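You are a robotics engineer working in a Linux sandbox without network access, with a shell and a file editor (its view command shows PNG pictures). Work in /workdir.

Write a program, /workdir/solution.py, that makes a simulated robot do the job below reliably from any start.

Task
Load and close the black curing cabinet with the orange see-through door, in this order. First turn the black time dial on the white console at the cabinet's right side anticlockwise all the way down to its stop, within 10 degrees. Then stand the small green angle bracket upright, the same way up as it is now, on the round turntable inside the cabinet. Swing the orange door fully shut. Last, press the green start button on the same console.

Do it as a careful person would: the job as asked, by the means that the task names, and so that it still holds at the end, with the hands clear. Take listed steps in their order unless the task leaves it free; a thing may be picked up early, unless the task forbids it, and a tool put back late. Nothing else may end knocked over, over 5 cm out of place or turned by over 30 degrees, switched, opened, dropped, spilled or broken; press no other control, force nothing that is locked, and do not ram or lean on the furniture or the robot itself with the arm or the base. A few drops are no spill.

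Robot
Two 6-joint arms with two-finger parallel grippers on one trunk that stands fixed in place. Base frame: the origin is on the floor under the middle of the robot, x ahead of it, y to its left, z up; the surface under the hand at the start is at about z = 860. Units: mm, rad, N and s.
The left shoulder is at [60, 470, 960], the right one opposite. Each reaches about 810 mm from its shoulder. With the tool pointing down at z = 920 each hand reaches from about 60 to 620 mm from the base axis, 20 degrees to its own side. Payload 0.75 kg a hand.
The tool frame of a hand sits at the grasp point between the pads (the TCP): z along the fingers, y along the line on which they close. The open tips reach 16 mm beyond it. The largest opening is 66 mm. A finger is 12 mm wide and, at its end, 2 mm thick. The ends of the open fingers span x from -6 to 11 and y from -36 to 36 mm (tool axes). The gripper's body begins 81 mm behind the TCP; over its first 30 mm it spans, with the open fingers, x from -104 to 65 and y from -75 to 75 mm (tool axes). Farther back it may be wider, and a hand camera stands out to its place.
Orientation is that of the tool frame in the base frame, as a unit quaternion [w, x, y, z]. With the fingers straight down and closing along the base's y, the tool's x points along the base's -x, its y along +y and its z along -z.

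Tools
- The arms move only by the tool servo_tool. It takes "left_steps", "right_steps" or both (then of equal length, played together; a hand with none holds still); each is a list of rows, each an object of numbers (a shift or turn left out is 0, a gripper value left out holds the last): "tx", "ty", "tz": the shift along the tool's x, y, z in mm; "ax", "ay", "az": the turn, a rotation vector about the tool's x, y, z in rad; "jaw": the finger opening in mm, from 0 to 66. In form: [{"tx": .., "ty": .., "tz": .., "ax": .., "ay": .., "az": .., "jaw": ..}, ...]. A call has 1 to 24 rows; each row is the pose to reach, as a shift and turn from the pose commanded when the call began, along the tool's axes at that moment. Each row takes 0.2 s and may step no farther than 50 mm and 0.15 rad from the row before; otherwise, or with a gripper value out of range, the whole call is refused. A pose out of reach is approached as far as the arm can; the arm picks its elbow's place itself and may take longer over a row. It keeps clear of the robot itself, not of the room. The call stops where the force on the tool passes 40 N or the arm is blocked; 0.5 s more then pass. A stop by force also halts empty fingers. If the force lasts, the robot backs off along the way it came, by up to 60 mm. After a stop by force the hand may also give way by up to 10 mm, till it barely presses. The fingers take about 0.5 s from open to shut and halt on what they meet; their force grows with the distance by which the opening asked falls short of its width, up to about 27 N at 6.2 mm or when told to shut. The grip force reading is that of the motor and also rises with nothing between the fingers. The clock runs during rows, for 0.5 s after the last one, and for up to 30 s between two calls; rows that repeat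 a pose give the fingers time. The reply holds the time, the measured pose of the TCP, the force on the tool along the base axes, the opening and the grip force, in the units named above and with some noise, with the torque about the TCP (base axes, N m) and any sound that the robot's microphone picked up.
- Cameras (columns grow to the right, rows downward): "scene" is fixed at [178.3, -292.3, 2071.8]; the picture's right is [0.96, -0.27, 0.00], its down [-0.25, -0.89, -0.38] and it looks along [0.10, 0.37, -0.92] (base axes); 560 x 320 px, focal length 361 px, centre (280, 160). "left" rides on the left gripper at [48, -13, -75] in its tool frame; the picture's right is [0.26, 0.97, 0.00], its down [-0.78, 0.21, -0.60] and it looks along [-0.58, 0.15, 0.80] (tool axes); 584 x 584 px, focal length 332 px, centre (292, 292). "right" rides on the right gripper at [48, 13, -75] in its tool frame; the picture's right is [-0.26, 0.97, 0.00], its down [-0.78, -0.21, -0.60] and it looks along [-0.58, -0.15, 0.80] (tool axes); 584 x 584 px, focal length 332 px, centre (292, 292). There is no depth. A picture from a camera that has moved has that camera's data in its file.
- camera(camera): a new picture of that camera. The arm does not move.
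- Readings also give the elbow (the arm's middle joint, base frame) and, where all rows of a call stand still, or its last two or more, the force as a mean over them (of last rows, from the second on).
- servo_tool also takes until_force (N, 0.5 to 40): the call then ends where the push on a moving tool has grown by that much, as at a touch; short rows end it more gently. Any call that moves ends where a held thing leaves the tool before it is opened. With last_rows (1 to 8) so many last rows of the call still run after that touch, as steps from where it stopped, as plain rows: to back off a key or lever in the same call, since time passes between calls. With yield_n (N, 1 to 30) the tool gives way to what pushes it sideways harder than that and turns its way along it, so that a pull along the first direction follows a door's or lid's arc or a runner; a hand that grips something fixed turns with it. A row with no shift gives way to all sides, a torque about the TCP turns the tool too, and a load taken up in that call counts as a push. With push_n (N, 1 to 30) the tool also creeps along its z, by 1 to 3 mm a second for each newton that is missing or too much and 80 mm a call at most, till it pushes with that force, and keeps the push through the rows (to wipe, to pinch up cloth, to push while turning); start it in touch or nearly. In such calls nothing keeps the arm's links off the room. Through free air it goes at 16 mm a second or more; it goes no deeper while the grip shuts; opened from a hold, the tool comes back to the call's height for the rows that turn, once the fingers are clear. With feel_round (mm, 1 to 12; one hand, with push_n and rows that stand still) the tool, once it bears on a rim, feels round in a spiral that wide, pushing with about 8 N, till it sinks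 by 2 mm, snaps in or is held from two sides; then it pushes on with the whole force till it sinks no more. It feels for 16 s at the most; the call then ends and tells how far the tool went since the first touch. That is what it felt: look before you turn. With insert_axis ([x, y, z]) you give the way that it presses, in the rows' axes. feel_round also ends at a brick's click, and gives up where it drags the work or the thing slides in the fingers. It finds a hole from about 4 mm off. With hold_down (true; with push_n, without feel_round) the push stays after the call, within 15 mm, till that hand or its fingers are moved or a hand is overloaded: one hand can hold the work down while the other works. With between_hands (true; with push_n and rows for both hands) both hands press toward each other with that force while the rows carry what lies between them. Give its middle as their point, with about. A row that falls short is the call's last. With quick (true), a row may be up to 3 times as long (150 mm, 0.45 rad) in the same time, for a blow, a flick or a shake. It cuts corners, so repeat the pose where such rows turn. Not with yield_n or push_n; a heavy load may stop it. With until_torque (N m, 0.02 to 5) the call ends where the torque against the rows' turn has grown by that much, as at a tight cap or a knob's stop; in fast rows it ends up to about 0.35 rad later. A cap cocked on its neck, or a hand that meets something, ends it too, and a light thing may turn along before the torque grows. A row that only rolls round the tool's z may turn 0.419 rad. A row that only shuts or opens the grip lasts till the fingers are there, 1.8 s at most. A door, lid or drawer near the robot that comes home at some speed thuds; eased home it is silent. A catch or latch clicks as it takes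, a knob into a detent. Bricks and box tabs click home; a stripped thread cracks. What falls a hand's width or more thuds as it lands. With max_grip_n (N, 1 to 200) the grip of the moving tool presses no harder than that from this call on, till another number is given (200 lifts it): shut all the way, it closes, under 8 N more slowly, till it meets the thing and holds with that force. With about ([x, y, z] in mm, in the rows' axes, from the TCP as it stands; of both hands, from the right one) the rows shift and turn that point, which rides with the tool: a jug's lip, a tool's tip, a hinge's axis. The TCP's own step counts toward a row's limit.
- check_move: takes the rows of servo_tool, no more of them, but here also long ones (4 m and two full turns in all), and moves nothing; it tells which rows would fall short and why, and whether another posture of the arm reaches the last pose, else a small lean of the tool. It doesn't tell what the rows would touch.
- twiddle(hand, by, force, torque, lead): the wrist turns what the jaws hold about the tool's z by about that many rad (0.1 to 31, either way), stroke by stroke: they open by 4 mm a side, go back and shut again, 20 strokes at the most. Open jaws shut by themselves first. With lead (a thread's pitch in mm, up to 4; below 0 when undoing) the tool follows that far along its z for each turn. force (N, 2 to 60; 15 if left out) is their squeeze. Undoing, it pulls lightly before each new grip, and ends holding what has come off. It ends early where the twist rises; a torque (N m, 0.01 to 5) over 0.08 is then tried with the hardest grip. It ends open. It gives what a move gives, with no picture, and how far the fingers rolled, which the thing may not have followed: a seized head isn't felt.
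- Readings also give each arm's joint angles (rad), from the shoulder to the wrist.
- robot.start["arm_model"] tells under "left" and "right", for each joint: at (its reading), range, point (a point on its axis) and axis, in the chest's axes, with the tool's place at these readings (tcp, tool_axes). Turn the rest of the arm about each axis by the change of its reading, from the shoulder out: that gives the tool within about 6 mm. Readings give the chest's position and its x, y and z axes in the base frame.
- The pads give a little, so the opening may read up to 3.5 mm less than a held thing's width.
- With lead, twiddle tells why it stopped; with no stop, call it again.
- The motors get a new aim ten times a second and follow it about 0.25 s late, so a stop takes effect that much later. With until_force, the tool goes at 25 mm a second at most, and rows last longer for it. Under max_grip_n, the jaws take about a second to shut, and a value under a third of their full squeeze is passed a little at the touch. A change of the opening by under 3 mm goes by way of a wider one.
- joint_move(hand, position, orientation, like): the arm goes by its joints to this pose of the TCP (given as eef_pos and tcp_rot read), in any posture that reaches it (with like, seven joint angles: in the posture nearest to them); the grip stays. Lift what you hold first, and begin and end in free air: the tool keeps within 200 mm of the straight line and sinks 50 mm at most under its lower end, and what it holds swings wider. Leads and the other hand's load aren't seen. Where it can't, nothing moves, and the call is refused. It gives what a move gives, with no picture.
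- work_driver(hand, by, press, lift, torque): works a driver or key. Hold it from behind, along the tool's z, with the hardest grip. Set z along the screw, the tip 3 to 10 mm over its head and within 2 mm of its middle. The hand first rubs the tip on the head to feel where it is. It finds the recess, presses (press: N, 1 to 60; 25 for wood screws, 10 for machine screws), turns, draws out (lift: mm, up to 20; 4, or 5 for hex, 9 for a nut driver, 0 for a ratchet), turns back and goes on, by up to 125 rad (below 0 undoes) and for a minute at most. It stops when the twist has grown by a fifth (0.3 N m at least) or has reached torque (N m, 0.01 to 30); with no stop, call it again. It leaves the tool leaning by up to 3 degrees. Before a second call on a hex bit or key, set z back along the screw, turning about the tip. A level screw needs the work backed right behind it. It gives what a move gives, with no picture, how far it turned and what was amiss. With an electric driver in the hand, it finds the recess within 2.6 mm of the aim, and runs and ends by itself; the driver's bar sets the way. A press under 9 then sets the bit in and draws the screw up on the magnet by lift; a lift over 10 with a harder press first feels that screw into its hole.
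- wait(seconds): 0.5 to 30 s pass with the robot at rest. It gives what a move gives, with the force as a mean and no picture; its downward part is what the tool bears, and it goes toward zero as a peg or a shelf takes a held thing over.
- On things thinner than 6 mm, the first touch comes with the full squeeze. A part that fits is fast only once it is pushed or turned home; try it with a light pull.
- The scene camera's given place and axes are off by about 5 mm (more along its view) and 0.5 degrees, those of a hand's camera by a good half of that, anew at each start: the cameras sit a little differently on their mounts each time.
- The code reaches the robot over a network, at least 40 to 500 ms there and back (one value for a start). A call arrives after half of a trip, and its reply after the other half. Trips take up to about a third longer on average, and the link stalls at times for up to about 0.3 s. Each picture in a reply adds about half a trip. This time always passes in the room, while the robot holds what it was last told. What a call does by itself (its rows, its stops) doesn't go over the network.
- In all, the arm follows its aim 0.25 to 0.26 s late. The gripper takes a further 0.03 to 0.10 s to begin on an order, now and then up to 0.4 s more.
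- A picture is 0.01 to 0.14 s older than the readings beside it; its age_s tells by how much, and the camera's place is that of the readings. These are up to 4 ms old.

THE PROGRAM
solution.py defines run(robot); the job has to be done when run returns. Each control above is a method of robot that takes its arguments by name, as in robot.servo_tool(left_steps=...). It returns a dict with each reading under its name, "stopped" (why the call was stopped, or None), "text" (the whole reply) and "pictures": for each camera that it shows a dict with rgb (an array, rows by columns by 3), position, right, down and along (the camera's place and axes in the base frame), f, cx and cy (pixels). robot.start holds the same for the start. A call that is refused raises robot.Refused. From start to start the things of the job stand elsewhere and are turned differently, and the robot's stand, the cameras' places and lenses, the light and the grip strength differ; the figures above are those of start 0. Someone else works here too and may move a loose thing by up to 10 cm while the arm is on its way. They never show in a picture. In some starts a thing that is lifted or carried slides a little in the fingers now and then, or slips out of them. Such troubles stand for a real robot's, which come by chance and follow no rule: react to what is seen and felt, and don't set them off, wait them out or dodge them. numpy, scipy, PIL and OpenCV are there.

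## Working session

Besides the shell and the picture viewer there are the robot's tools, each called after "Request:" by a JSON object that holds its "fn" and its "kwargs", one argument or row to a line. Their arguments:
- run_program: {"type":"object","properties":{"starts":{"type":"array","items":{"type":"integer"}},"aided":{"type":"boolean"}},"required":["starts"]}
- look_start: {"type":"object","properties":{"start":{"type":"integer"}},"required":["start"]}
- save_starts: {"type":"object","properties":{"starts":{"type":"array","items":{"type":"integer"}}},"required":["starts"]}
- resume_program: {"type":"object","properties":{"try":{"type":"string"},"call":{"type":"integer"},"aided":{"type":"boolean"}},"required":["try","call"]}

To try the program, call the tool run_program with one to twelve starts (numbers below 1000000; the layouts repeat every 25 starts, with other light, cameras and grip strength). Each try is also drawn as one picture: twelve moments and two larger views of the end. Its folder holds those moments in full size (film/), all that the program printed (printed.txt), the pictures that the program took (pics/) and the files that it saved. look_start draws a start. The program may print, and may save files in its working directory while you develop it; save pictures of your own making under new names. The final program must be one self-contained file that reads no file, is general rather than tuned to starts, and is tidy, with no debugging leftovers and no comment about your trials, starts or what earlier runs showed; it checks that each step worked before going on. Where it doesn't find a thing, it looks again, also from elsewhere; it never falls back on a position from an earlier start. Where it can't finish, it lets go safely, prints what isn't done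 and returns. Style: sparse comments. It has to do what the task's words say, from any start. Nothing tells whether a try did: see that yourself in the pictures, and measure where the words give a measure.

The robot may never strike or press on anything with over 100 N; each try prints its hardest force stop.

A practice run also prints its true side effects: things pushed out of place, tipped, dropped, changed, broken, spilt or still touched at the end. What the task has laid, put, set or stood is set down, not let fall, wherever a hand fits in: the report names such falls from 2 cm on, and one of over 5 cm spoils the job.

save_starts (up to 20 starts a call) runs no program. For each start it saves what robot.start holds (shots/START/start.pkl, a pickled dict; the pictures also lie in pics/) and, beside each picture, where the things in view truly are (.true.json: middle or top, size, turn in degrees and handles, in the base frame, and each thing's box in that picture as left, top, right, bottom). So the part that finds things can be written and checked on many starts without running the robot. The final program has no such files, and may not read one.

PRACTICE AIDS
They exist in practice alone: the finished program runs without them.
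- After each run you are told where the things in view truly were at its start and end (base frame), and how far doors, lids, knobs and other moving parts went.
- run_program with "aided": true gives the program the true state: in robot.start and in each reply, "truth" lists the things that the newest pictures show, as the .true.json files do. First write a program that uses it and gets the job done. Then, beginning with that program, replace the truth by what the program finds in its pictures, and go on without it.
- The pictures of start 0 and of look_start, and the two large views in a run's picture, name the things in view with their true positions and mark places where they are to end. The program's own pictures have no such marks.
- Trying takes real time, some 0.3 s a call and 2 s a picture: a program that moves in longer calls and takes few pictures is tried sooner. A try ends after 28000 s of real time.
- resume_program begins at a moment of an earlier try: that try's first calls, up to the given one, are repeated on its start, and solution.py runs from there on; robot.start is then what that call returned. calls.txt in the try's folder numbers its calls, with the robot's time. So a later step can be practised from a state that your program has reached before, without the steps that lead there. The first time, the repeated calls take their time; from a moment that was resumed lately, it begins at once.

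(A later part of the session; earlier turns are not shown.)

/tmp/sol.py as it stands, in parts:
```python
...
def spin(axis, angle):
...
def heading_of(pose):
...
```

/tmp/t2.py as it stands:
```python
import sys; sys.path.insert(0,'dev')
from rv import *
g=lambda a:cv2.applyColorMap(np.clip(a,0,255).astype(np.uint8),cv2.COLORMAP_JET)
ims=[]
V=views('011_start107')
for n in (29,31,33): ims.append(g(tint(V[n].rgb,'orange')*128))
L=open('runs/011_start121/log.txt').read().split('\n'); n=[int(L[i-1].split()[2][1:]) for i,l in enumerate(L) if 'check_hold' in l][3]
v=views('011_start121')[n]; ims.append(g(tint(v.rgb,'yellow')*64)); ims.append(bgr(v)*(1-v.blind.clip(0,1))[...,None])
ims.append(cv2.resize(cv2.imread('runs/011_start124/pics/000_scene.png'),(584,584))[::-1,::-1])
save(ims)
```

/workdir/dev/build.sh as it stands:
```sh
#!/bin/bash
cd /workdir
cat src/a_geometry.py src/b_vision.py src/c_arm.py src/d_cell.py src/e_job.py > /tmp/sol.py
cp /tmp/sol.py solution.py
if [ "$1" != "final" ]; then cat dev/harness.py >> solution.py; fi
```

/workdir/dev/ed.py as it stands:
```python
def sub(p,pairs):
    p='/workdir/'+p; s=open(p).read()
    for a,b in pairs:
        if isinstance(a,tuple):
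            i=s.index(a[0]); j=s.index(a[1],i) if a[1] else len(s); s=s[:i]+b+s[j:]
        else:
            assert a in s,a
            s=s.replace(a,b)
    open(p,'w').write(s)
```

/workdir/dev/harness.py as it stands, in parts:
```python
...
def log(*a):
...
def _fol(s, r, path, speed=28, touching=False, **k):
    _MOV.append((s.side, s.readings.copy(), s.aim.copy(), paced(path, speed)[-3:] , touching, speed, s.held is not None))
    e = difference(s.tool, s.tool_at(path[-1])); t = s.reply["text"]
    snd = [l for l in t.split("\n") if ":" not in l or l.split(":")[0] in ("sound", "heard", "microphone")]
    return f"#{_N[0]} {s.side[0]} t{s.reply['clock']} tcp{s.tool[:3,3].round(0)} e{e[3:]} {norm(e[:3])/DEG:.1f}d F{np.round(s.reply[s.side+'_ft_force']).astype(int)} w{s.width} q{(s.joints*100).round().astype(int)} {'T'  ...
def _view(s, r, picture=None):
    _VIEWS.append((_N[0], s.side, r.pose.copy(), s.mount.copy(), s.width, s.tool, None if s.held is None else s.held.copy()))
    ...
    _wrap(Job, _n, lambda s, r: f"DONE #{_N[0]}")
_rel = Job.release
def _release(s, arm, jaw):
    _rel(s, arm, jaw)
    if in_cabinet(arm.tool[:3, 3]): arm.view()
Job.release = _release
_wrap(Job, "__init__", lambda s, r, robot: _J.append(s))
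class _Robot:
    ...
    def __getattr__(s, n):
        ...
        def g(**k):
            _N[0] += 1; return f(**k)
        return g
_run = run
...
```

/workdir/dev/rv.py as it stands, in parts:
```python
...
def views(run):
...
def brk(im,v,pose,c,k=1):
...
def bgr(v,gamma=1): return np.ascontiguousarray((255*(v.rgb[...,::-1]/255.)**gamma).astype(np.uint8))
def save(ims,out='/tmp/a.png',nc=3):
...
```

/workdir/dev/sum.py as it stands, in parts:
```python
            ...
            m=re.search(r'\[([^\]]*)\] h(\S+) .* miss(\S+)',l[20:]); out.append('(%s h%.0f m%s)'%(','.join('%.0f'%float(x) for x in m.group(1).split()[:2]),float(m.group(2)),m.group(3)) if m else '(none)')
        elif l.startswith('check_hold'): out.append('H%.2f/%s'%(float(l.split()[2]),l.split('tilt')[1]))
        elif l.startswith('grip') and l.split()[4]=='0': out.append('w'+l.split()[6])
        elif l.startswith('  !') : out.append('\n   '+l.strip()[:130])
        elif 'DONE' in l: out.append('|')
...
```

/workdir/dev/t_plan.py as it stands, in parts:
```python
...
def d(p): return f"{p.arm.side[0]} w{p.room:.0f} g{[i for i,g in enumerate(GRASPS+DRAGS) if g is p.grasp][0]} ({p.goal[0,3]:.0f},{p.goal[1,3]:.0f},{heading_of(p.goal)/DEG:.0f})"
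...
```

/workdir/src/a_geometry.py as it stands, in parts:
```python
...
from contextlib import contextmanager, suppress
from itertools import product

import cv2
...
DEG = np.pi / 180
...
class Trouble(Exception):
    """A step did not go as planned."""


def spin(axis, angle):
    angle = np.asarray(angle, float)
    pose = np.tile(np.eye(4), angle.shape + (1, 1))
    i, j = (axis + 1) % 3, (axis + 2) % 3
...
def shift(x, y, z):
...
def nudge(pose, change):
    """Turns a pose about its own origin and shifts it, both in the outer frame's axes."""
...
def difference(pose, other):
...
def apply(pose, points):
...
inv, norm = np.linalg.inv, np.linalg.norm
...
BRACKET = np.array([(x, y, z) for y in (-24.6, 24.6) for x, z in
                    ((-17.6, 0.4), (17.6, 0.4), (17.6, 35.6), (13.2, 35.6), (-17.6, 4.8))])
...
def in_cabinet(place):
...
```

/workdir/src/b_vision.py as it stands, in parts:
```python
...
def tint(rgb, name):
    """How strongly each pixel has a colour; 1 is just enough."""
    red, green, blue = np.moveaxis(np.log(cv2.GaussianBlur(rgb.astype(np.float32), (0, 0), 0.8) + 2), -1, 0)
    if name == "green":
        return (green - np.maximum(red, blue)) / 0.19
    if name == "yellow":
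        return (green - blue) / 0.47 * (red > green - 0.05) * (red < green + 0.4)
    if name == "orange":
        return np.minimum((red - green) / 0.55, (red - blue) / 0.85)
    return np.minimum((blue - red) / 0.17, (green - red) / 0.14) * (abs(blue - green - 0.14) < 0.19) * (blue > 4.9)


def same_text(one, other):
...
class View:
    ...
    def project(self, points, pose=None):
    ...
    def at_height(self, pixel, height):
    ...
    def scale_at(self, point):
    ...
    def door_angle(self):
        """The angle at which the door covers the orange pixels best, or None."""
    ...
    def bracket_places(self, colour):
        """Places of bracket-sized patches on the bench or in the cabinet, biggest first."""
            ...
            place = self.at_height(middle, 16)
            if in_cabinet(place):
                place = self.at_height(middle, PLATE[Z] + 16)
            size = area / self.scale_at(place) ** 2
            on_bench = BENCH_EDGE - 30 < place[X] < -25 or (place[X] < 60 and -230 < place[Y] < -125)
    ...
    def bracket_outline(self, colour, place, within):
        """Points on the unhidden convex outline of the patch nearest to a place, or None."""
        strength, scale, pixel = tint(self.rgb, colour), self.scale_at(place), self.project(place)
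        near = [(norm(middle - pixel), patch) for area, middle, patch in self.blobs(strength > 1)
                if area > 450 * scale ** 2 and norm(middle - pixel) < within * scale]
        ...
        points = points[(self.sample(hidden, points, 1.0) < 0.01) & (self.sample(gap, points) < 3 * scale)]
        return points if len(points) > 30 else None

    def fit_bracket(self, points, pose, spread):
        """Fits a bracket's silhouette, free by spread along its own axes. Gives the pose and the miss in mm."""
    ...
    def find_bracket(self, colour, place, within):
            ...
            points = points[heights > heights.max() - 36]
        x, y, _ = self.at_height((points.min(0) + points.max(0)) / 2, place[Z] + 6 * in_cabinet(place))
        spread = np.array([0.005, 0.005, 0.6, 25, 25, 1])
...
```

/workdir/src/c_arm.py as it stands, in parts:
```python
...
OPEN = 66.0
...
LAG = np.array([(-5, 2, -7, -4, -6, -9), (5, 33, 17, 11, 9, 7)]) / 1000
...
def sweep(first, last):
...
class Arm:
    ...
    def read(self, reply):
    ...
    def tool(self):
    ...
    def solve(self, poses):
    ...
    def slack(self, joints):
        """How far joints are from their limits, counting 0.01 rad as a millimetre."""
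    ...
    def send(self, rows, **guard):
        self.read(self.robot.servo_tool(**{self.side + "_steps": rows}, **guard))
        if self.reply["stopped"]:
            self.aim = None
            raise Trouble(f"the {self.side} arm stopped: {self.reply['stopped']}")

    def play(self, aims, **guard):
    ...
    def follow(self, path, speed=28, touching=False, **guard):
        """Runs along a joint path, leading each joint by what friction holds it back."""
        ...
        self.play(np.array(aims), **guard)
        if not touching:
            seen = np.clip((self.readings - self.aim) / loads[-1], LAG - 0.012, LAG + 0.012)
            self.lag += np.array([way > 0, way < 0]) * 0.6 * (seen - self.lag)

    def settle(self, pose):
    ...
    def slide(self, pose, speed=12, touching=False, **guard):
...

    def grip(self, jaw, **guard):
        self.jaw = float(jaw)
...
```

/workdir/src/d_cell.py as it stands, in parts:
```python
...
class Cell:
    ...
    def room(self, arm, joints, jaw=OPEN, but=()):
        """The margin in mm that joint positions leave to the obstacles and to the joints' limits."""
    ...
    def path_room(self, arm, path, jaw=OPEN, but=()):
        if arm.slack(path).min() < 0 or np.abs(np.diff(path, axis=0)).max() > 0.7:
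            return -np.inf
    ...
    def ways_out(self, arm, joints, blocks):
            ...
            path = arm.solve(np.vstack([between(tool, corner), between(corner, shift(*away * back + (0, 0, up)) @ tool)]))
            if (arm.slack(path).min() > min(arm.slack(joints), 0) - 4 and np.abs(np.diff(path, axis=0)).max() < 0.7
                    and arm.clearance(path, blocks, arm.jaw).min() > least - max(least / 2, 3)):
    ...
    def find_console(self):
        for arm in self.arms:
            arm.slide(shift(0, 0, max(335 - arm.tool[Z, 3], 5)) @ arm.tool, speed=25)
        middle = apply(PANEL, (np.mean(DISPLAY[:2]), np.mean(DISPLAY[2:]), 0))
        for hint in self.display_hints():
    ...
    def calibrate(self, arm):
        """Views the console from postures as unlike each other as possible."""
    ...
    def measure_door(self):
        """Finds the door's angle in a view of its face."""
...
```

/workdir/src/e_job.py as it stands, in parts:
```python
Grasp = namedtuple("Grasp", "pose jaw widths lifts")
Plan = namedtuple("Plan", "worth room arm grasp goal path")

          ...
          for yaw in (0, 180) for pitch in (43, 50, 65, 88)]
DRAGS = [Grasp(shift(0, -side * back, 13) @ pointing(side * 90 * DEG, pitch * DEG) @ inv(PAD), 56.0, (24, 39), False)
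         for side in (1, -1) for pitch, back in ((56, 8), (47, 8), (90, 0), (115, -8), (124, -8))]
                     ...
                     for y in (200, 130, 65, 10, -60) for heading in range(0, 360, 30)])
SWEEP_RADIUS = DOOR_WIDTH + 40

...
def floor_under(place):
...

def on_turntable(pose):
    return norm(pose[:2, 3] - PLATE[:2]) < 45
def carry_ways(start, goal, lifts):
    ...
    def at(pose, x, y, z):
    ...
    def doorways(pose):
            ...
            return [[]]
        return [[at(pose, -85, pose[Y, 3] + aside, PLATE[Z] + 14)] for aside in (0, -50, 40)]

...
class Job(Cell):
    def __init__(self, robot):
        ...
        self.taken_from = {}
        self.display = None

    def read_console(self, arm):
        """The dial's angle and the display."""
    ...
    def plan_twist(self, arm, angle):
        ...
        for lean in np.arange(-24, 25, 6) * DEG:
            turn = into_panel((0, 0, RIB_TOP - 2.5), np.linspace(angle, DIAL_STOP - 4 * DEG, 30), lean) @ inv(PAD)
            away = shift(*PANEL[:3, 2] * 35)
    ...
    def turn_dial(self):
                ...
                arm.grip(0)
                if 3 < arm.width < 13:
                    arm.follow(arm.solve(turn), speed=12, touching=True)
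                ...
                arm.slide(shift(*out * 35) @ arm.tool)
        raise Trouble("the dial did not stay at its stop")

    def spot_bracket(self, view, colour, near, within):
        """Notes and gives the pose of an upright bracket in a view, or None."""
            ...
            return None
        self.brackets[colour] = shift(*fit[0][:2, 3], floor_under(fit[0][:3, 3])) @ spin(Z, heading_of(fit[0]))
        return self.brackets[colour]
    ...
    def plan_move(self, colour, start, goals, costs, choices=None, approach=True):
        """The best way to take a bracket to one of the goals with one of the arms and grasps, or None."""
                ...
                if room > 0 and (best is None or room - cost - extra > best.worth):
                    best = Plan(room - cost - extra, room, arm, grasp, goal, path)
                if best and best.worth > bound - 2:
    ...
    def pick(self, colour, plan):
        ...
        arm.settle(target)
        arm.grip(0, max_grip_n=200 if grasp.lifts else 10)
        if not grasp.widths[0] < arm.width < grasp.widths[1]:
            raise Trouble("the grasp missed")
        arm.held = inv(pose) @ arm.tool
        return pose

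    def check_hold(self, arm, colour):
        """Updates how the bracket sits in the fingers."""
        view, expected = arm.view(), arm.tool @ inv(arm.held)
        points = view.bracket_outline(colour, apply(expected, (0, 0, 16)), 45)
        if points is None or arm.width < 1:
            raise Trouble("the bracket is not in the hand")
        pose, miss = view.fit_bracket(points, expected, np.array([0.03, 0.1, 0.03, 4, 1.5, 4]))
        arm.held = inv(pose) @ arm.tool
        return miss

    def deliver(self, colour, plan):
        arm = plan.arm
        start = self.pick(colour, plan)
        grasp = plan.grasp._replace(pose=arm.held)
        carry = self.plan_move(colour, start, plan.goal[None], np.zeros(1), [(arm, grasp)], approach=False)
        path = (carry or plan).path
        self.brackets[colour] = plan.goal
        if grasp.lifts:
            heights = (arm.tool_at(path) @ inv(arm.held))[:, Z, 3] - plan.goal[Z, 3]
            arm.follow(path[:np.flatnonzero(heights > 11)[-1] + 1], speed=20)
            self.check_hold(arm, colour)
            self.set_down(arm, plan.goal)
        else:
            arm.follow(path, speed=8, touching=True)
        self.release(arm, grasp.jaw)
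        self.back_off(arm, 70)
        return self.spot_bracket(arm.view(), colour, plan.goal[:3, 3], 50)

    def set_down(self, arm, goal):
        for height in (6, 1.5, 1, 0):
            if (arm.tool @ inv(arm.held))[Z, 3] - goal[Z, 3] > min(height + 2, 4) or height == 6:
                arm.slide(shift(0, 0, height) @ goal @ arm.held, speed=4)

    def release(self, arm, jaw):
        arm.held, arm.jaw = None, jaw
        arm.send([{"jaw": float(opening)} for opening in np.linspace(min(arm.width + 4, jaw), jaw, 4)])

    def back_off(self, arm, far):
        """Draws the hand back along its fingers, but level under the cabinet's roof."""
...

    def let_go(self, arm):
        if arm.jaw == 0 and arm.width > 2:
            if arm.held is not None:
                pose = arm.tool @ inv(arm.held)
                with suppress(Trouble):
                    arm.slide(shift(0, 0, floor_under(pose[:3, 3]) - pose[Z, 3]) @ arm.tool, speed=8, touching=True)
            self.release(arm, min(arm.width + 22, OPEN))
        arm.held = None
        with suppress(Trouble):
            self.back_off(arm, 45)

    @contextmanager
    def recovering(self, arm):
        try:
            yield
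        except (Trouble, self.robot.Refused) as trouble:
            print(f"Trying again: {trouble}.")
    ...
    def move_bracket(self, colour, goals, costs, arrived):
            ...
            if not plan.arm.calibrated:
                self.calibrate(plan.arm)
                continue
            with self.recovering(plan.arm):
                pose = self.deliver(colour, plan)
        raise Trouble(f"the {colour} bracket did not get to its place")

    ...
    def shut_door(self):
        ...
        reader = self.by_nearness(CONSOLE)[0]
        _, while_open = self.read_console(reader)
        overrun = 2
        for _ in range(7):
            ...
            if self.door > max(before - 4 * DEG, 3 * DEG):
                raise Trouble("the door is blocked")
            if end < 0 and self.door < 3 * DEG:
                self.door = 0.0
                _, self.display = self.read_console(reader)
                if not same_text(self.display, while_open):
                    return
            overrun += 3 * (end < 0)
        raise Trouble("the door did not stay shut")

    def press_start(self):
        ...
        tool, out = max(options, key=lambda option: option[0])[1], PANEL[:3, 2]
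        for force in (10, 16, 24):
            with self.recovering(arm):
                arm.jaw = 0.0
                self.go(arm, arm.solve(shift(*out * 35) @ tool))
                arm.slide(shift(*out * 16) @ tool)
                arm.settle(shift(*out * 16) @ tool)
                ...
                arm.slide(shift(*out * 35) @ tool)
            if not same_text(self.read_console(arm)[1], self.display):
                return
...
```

```bash
cd /workdir; cat > /tmp/e1.py <<'E'
import sys; sys.path.insert(0,'dev')
from ed import sub
sub('src/a_geometry.py',[
('''    """A step did not go as planned."""
''','''    """A step did not go as planned."""


class Hopeless(Exception):
    """A step cannot be done, and trying again could do harm."""
'''),
])
sub('src/b_vision.py',[
('''        return np.minimum((red - green) / 0.55, (red - blue) / 0.85)''','''        return np.minimum((red - green) / 0.19, (red - blue) / 0.29)'''),
('''        strength, scale, pixel = tint(self.rgb, colour), self.scale_at(place), self.project(place)
''','''        strength, scale, pixel = tint(self.rgb, colour) * (self.blind == 0), self.scale_at(place), self.project(place)
'''),
('''        return points if len(points) > 30 else None
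''','''        if len(points) > 24 and in_cabinet(place):
            # The bright metal mirrors the bracket's foot, so only its upper part counts.
            up = self.project(place + (0, 0, 1)) - pixel
            heights = points @ up / (up @ up)
            points = points[heights > heights.max() - 36]
        return points if len(points) > (12 if in_cabinet(place) else 28) else None
'''),
(('''        if in_cabinet(place):
            # The bright metal mirrors the bracket's foot, so only its upper part counts.
            up = self.project(place + (0, 0, 1)) - self.project''','        x, y, _ = self.at_height((points.min'),''),
])
sub('src/c_arm.py',[
('''        if self.reply["stopped"]:
            self.aim = None
            raise Trouble(f"the {self.side} arm stopped: {self.reply['stopped']}")
''','''        if self.reply["stopped"] or "out of reach" in self.reply["text"]:
            self.aim = None
            raise Trouble(f"the {self.side} arm stopped: {self.reply['stopped'] or 'out of reach'}")
'''),
('''        if not touching:
            seen = np.clip((self.readings - self.aim) / loads[-1], LAG - 0.012, LAG + 0.012)
            self.lag += np.array([way > 0, way < 0]) * 0.6 * (seen - self.lag)
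''','''        behind = self.readings - self.aim
        if touching or np.abs(behind - LAG.mean(0) * loads[-1]).max() > 0.045:
            self.aim = None
        else:
            seen = np.clip(behind / loads[-1], LAG - 0.012, LAG + 0.012)
            self.lag += np.array([way > 0, way < 0]) * 0.6 * (seen - self.lag)
'''),
('''    def grip(self, jaw, **guard):''','''    def rear_up(self, height):
        """Lifts the hand from the shoulder alone, which is possible from any posture."""
        reach = norm((self.tool - self.origin)[:2, 3])
        self.follow(sweep(self.joints, self.joints - (0, max(height - self.tool[Z, 3], 10) / reach, 0, 0, 0, 0)))

    def grip(self, jaw, **guard):'''),
])
sub('src/d_cell.py',[
("            arm.slide(shift(0, 0, max(335 - arm.tool[Z, 3], 5)) @ arm.tool, speed=25)\n","            arm.rear_up(335)\n"),
("min(arm.slack(joints), 0) - 4","min(arm.slack(joints), 0) - 1"),
])
sub('src/e_job.py',[
("-side * back, 13)","-side * back, 14.5)"),
("        self.display = None\n","        self.texts = {}\n        self.pressed = False\n"),
("RIB_TOP - 2.5","RIB_TOP - 1.5"),
("if 3 < arm.width < 13:","if 3 < arm.width < 30:"),
('''        raise Trouble("the dial did not stay''','''        raise Hopeless("the dial did not stay'''),
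(('''        arm.grip(0, max_grip_n''','    def deliver'),'''        arm.grip(0, max_grip_n=200 if grasp.lifts else 10)
        for _ in range(3):
            if not grasp.lifts and arm.width > grasp.widths[1]:
                arm.slide(shift(0, 0, 2) @ arm.tool, speed=1, touching=True)
        if not grasp.widths[0] < arm.width < grasp.widths[1]:
            raise Trouble("the grasp missed")
        # The closing fingers centre the bracket and turn it square to them.
        held = inv(pose) @ arm.tool
        across = np.cross(held[:3, 1], grasp.pose[:3, 1])
        arm.held = nudge(held, np.r_[across, grasp.pose[:3, 1] * (grasp.pose[:3, 1] @ (grasp.pose - held)[:3, 3])])
        return arm.tool @ inv(arm.held)

    def check_hold(self, arm, colour):
        """Updates how the bracket sits in the fingers."""
        view, expected = arm.view(), arm.tool @ inv(arm.held)
        if arm.width < 1:
            raise Trouble("the bracket is not in the hand")
        points = view.bracket_outline(colour, apply(expected, (0, 0, 16)), 45)
        if points is not None:
            pose, miss = view.fit_bracket(points, expected, np.array([0.03, 0.1, 0.03, 4, 1.5, 4]))
            if miss < 0.8:
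                arm.held = inv(pose) @ arm.tool
            return miss

'''),
("            self.set_down(arm, plan.goal)\n","            self.set_down(arm, colour, plan.goal)\n"),
(('    def set_down','    def back_off'),'''    def set_down(self, arm, colour, goal):
        """Levels the bracket if the hand has room for that, and lowers it till it rests."""
        level = shift(0, 0, 6) @ goal @ arm.held
        if self.room(arm, arm.solve(level), arm.width, [colour]) > 2:
            arm.slide(level, speed=4)
        for height in (2, 1, 0):
            gap = apply(arm.tool @ inv(arm.held), BRACKET)[:, Z].min() - goal[Z, 3]
            if gap > height + 2:
                arm.slide(shift(0, 0, height - gap) @ arm.tool, speed=4)

    def release(self, arm, jaw):
        arm.held, arm.jaw, arm.aim = None, jaw, None
        arm.send([{"jaw": float(opening)} for opening in np.linspace(min(arm.width + 4, jaw), jaw, 4)])

'''),
('''            self.release(arm, min(arm.width + 22, OPEN))
''','''            with suppress(Trouble):
                self.release(arm, min(arm.width + 22, OPEN))
'''),
('''                self.calibrate(plan.arm)
                continue
''','''                self.calibrate(plan.arm)
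                self.measure_door()
                continue
'''),
('''raise Trouble(f"the {colour} bracket did not get''','''raise Hopeless(f"the {colour} bracket did not get'''),
('''        _, while_open = self.read_console(reader)
''','''        if "open" not in self.texts:
            _, self.texts["open"] = self.read_console(reader)
'''),
('''raise Trouble("the door is blocked")''','''raise Hopeless("the door is blocked")'''),
('''                _, self.display = self.read_console(reader)
                if not same_text(self.display, while_open):''','''                _, self.texts["shut"] = self.read_console(reader)
                if not same_text(self.texts["shut"], self.texts["open"]):'''),
('''raise Trouble("the door did not stay shut")''','''raise Hopeless("the door did not stay shut")'''),
('''        for force in (10, 16, 24):
            with self.recovering(arm):
''','''        for force in (10, 16, 24):
            if self.started(arm):
                return
            with self.recovering(arm):
'''),
('''                with suppress(Trouble):
                    arm.slide(shift(*out * -force''','''                self.pressed = True
                with suppress(Trouble):
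                    arm.slide(shift(*out * -force'''),
(('            if not same_text(self.read_console(arm)[1], self.display):',None),'''        if not self.started(arm):
            raise Hopeless("the cabinet did not start")

    def started(self, arm):
        return self.pressed and not same_text(self.read_console(arm)[1], self.texts["shut"])


def persist(step, errors):
    for _ in range(2):
        try:
            return step()
        except errors as trouble:
            print(f"Trying again: {trouble}.")
    return step()


def run(robot):
    job = Job(robot)
    errors = (Trouble, robot.Refused)
    steps = [("find the console", job.find_console), ("turn the dial down", job.turn_dial),
             ("stand the green bracket on the turntable", job.load_bracket), ("shut the door", job.shut_door),
             ("put back what stood in the door's way", job.put_back), ("press start", job.press_start)]
    try:
        while steps:
            persist(steps[0][1], errors)
            steps.pop(0)
    except (Hopeless, *errors) as trouble:
        print(f"Giving up: {trouble}. Not done: {'; '.join(name for name, _ in steps)}.")
    for arm in job.arms:
        with suppress(*errors):
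            persist(partial(job.park, arm), errors)
'''),
])
sub('src/a_geometry.py',[("from itertools import product\n","from functools import partial\nfrom itertools import product\n")])
sub('dev/harness.py',[
("    _MOV.append((s.side, s.readings.copy(), s.aim.copy(),","    _MOV.append((s.side, s.readings.copy(), None if s.aim is None else s.aim.copy(),"),
('''    snd = [l for l in t.split("\\n") if ":" not in l or l.split(":")[0] in ("sound", "heard", "microphone")]
''','''    snd = ""
'''),
('''            _N[0] += 1; return f(**k)
''','''            _N[0] += 1; r = f(**k)
            notes = [l for l in r["text"].split("\\n") if l.strip() and (l.split(":")[0] not in r or l.startswith("heard")) and n != "camera"]
            if notes: log(f"  note #{_N[0]} {n}", notes)
            return r
'''),
("_rel = Job.release\ndef _release(s, arm, jaw):\n    _rel(s, arm, jaw)\n    if in_cabinet(arm.tool[:3, 3]): arm.view()\nJob.release = _release\n",""),
])
sub('dev/sum.py',[("out.append('H%.2f/%s'%(float(l.split()[2]),l.split('tilt')[1]))","out.append('H%s/%s'%(l.split()[2][:4],l.split('tilt')[1]))"),
("        elif l.startswith('  !') :","        elif l.startswith('  note') and not re.search(r\"\\['heard: [clik, ]*'\\]|as much as was asked\",l): out.append('\\n   '+l.strip()[:170])\n        elif l.startswith('  !') and 'as much as was' not in l:")])
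E
python /tmp/e1.py; dev/build.sh; python dev/t_plan.py 0 21; cat > /tmp/t5.py <<'E'
import sys; sys.path.insert(0,'dev')
from rv import *
for run in sorted(glob.glob('runs/01[01]_*')):
    name=run.split('/')[1]
    if '124' in name: continue
    V=views(name); L=open(run+'/log.txt').read().split('\n'); out=[]
    for i,l in enumerate(L):
        if 'measure_door' in l and L[i-1].startswith('view'):
            a=V[int(L[i-1].split()[2][1:])].door_angle(); out.append(f"{l.split()[-1]}>{a and round(a/DEG,1)}")
        if 'check_hold' in l and L[i-1].startswith('view'):
            v=V[int(L[i-1].split()[2][1:])]; e=v.tool@inv(v.held)
            for c in ('green','yellow'):
                p=v.bracket_outline(c,apply(e,(0,0,16)),45)
                if p is not None:
                    q,m=v.fit_bracket(p,e,np.array([0.03, 0.1, 0.03, 4, 1.5, 4])); d=difference(q,e); out.append(f"[{c[0]}{'C' if in_cabinet(e[:3,3]) else ''} n{len(p)} m{m:.2f} {norm(d[:3])/DEG:.1f}d z{d[5]:.1f}]")
    print(name,*out)
E
python /tmp/t5.py; python /tmp/t2.py >/dev/null 2>&1
```

```text
0 [542.  40.] dial l 11 | r w17 g2 (-140,-60,-30) l w17 g0 (76,220,0) |Y l w20 g9 (-147,248,-5) |Y l w20 g2 (-140,65,0) |door l-1(29) |Y l w9 g2 (-147,313,-5) 2.2s
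21 [642. -60.] dial r 6 | r w7 g5 (-140,130,-150) l w7 g4 (58,206,180) |Y l w20 g16 (-147,239,-5) |Y l w20 g0 (-140,65,0) |door l-1(26) |Y l w19 g1 (-147,304,-5) 2.2s
010_start0 99.0>99.5 [g n54 m0.20 0.5d z0.7] [gC n26 m0.34 0.9d z0.3]
010_start21 101.0>100.0 [g n52 m0.26 1.1d z0.5] [gC n22 m0.22 0.4d z1.7] 100.5>100.0 10.0>11.0 9.0>10.0 9.0>9.5 8.5>9.5 9.0>10.0 8.5>9.5 8.5>9.0
010_start4 100.5>100.0 [gC n22 m0.06 0.2d z0.1] 100.0>99.5 [y n55 m0.31 1.2d z-1.4] 27.5>28.0 0.0>0.5 [y n61 m0.60 4.7d z-9.6]
010_start6 100.5>100.0 [gC n25 m0.38 1.0d z0.8]
011_start100 99.0>99.5 [g n51 m0.26 0.4d z0.8] [gC n19 m0.20 1.5d z0.1] 97.0>97.0
011_start101 101.5>102.0 [g n63 m0.96 1.1d z3.5] [y n51 m2.46 1.6d z-0.5] [gC n21 m0.14 0.7d z1.3] 101.5>101.5 14.5>15.0 0.0>-2.0
011_start102 101.5>101.0 [g n51 m0.27 0.7d z1.4] [gC n25 m0.33 0.7d z0.0] 101.5>101.5 17.5>17.5 0.0>-2.5
011_start103 105.5>105.0 [g n56 m0.18 1.2d z-0.9] [gC n21 m0.10 0.6d z1.0] 99.0>99.5 0.0>-0.5
011_start106 101.0>100.0 [gC n23 m0.25 0.5d z1.2] 99.0>99.5 52.0>52.5 0.0>-1.0
011_start107 found>101.0
011_start121 101.5>101.0 [g n56 m0.33 2.5d z-2.1] [gC n25 m0.34 0.9d z-1.7] 101.5>101.0 [y n57 m0.34 1.5d z0.8] 0.0>-0.5 [y n55 m0.47 2.3d z0.3]
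```

```bash
cd /workdir; cat > /tmp/t2.py <<'E'
import sys; sys.path.insert(0,'dev')
from rv import *
ims=[]
def holds(run):
    L=open(glob.glob(f'runs/{run}*')[0]+'/log.txt').read().split('\n')
    return [int(L[i-1].split()[2][1:]) for i,l in enumerate(L) if 'check_hold' in l]
for run,k,c in (('010_start4',2,'yellow'),('010_start4',1,'yellow'),('011_start121',3,'yellow')):
    v=views(run)[holds(run)[k]]; im=bgr(v,.7); e=v.tool@inv(v.held); brk(im,v,e,(0,0,255))
    p=v.bracket_outline(c,apply(e,(0,0,16)),45); q,m=v.fit_bracket(p,e,np.array([0.03, 0.1, 0.03, 4, 1.5, 4])); brk(im,v,q,(255,0,0))
    for q in p: cv2.circle(im,tuple(q.round().astype(int).tolist()),2,(255,0,255),-1)
    ims.append(im[50:400,100:500])
save(ims)
E
python /tmp/t2.py
```

```text
(no output)
```

View /tmp/a.png

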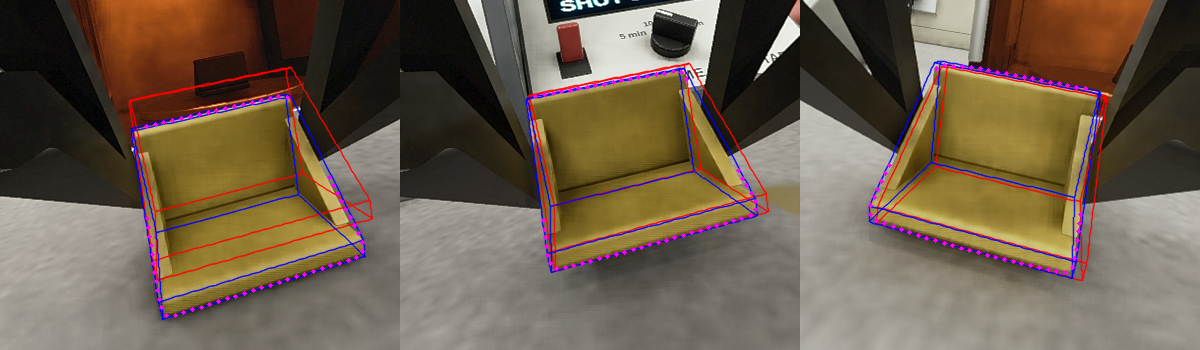

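```bash
cd /workdir; cat > /tmp/e1.py <<'E'
import sys; sys.path.insert(0,'dev')
from ed import sub
sub('src/e_job.py',[
('"worth room arm grasp goal path"','"worth room arm grasp goal poses"'),
("room, arm, grasp, goal, path)","room, arm, grasp, goal, poses)"),
("np.array([0.03, 0.1, 0.03, 4, 1.5, 4])","np.array([0.03, 0.12, 0.03, 7, 1.5, 7])"),
("        self.pressed = False\n","        self.carried = None\n        self.pressed = False\n"),
(('    def deliver','    def set_down'),'''    def deliver(self, colour, plan):
        arm, goal = plan.arm, plan.goal
        start, self.carried = self.pick(colour, plan), colour
        choice = arm, plan.grasp._replace(pose=arm.held)
        poses = (self.plan_move(colour, start, goal[None], np.zeros(1), [choice], approach=False) or plan).poses
        if plan.grasp.lifts:
            self.carry(arm, colour, poses[:np.flatnonzero(poses[:, Z, 3] > goal[Z, 3] + 11)[-1] + 1])
            self.set_down(arm, colour, goal)
        else:
            arm.follow(arm.solve(poses @ arm.held), speed=8, touching=True)
        self.brackets[colour] = goal
        self.release(arm, plan.grasp.jaw)
        self.back_off(arm, 70)
        return self.spot_bracket(arm.view(), colour, goal[:3, 3], 50)

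    def carry(self, arm, colour, poses):
        """Takes the bracket along its way, checking the hold before the cabinet's sill and at the end."""
        outside = np.flatnonzero(poses[:, X, 3] < DOORWAY + 1)
        for part in np.split(poses, outside[-1:] + 1 if in_cabinet(poses[-1, :3, 3]) else []):
            path = arm.solve(part @ arm.held)
            if self.path_room(arm, path, arm.width, [colour]) < -4:
                raise Trouble("the bracket sits badly in the fingers")
            arm.follow(np.vstack([sweep(arm.joints, path[0]), path]), speed=20)
            self.check_hold(arm, colour)

'''),
("at(pose, -85, pose","at(pose, DOORWAY, pose"),
("SWEEP_RADIUS =","DOORWAY = -85.0\nSWEEP_RADIUS ="),
(('    def let_go','    @contextmanager'),'''    def let_go(self, arm):
        """Lowers what the hand still holds, opens it and draws it back."""
        if arm.held is not None:
            pose = arm.tool @ inv(arm.held)
            self.brackets[self.carried] = resting(pose)
            if arm.width > 2:
                with suppress(Trouble):
                    arm.slide(shift(0, 0, resting(pose)[Z, 3] - pose[Z, 3]) @ arm.tool, speed=6, touching=True)
        if arm.jaw == 0 and arm.width > 2:
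            with suppress(Trouble):
                self.release(arm, min(arm.width + 22, OPEN))
        arm.held = None
        with suppress(Trouble):
            self.back_off(arm, 45)

'''),
('''def on_turntable''','''def resting(pose):
    return shift(*pose[:2, 3], floor_under(pose[:3, 3])) @ spin(Z, heading_of(pose))


def on_turntable'''),
("shift(*fit[0][:2, 3], floor_under(fit[0][:3, 3])) @ spin(Z, heading_of(fit[0]))","resting(fit[0])"),
])
sub('src/d_cell.py',[
('''        if arm.slack(path).min() < 0 or np.abs(np.diff(path, axis=0)).max() > 0.7:''','''        if arm.slack(path).min() < -2 or np.abs(np.diff(path, axis=0)).max(initial=0) > 0.7:'''),
])
E
python /tmp/e1.py; dev/build.sh; python dev/t_plan.py 0 21
```

```text
0 [542.  40.] dial l 11 | r w17 g2 (-140,-60,-30) l w17 g0 (76,220,0) |Y l w20 g9 (-147,248,-5) |Y l w20 g2 (-140,65,0) |door l-1(29) |Y l w9 g2 (-147,313,-5) 2.1s
21 [642. -60.] dial r 6 | r w7 g5 (-140,130,-150) l w7 g4 (58,206,180) |Y l w20 g16 (-147,239,-5) |Y l w20 g0 (-140,65,0) |door l-1(26) |Y l w19 g1 (-147,304,-5) 2.0s
```

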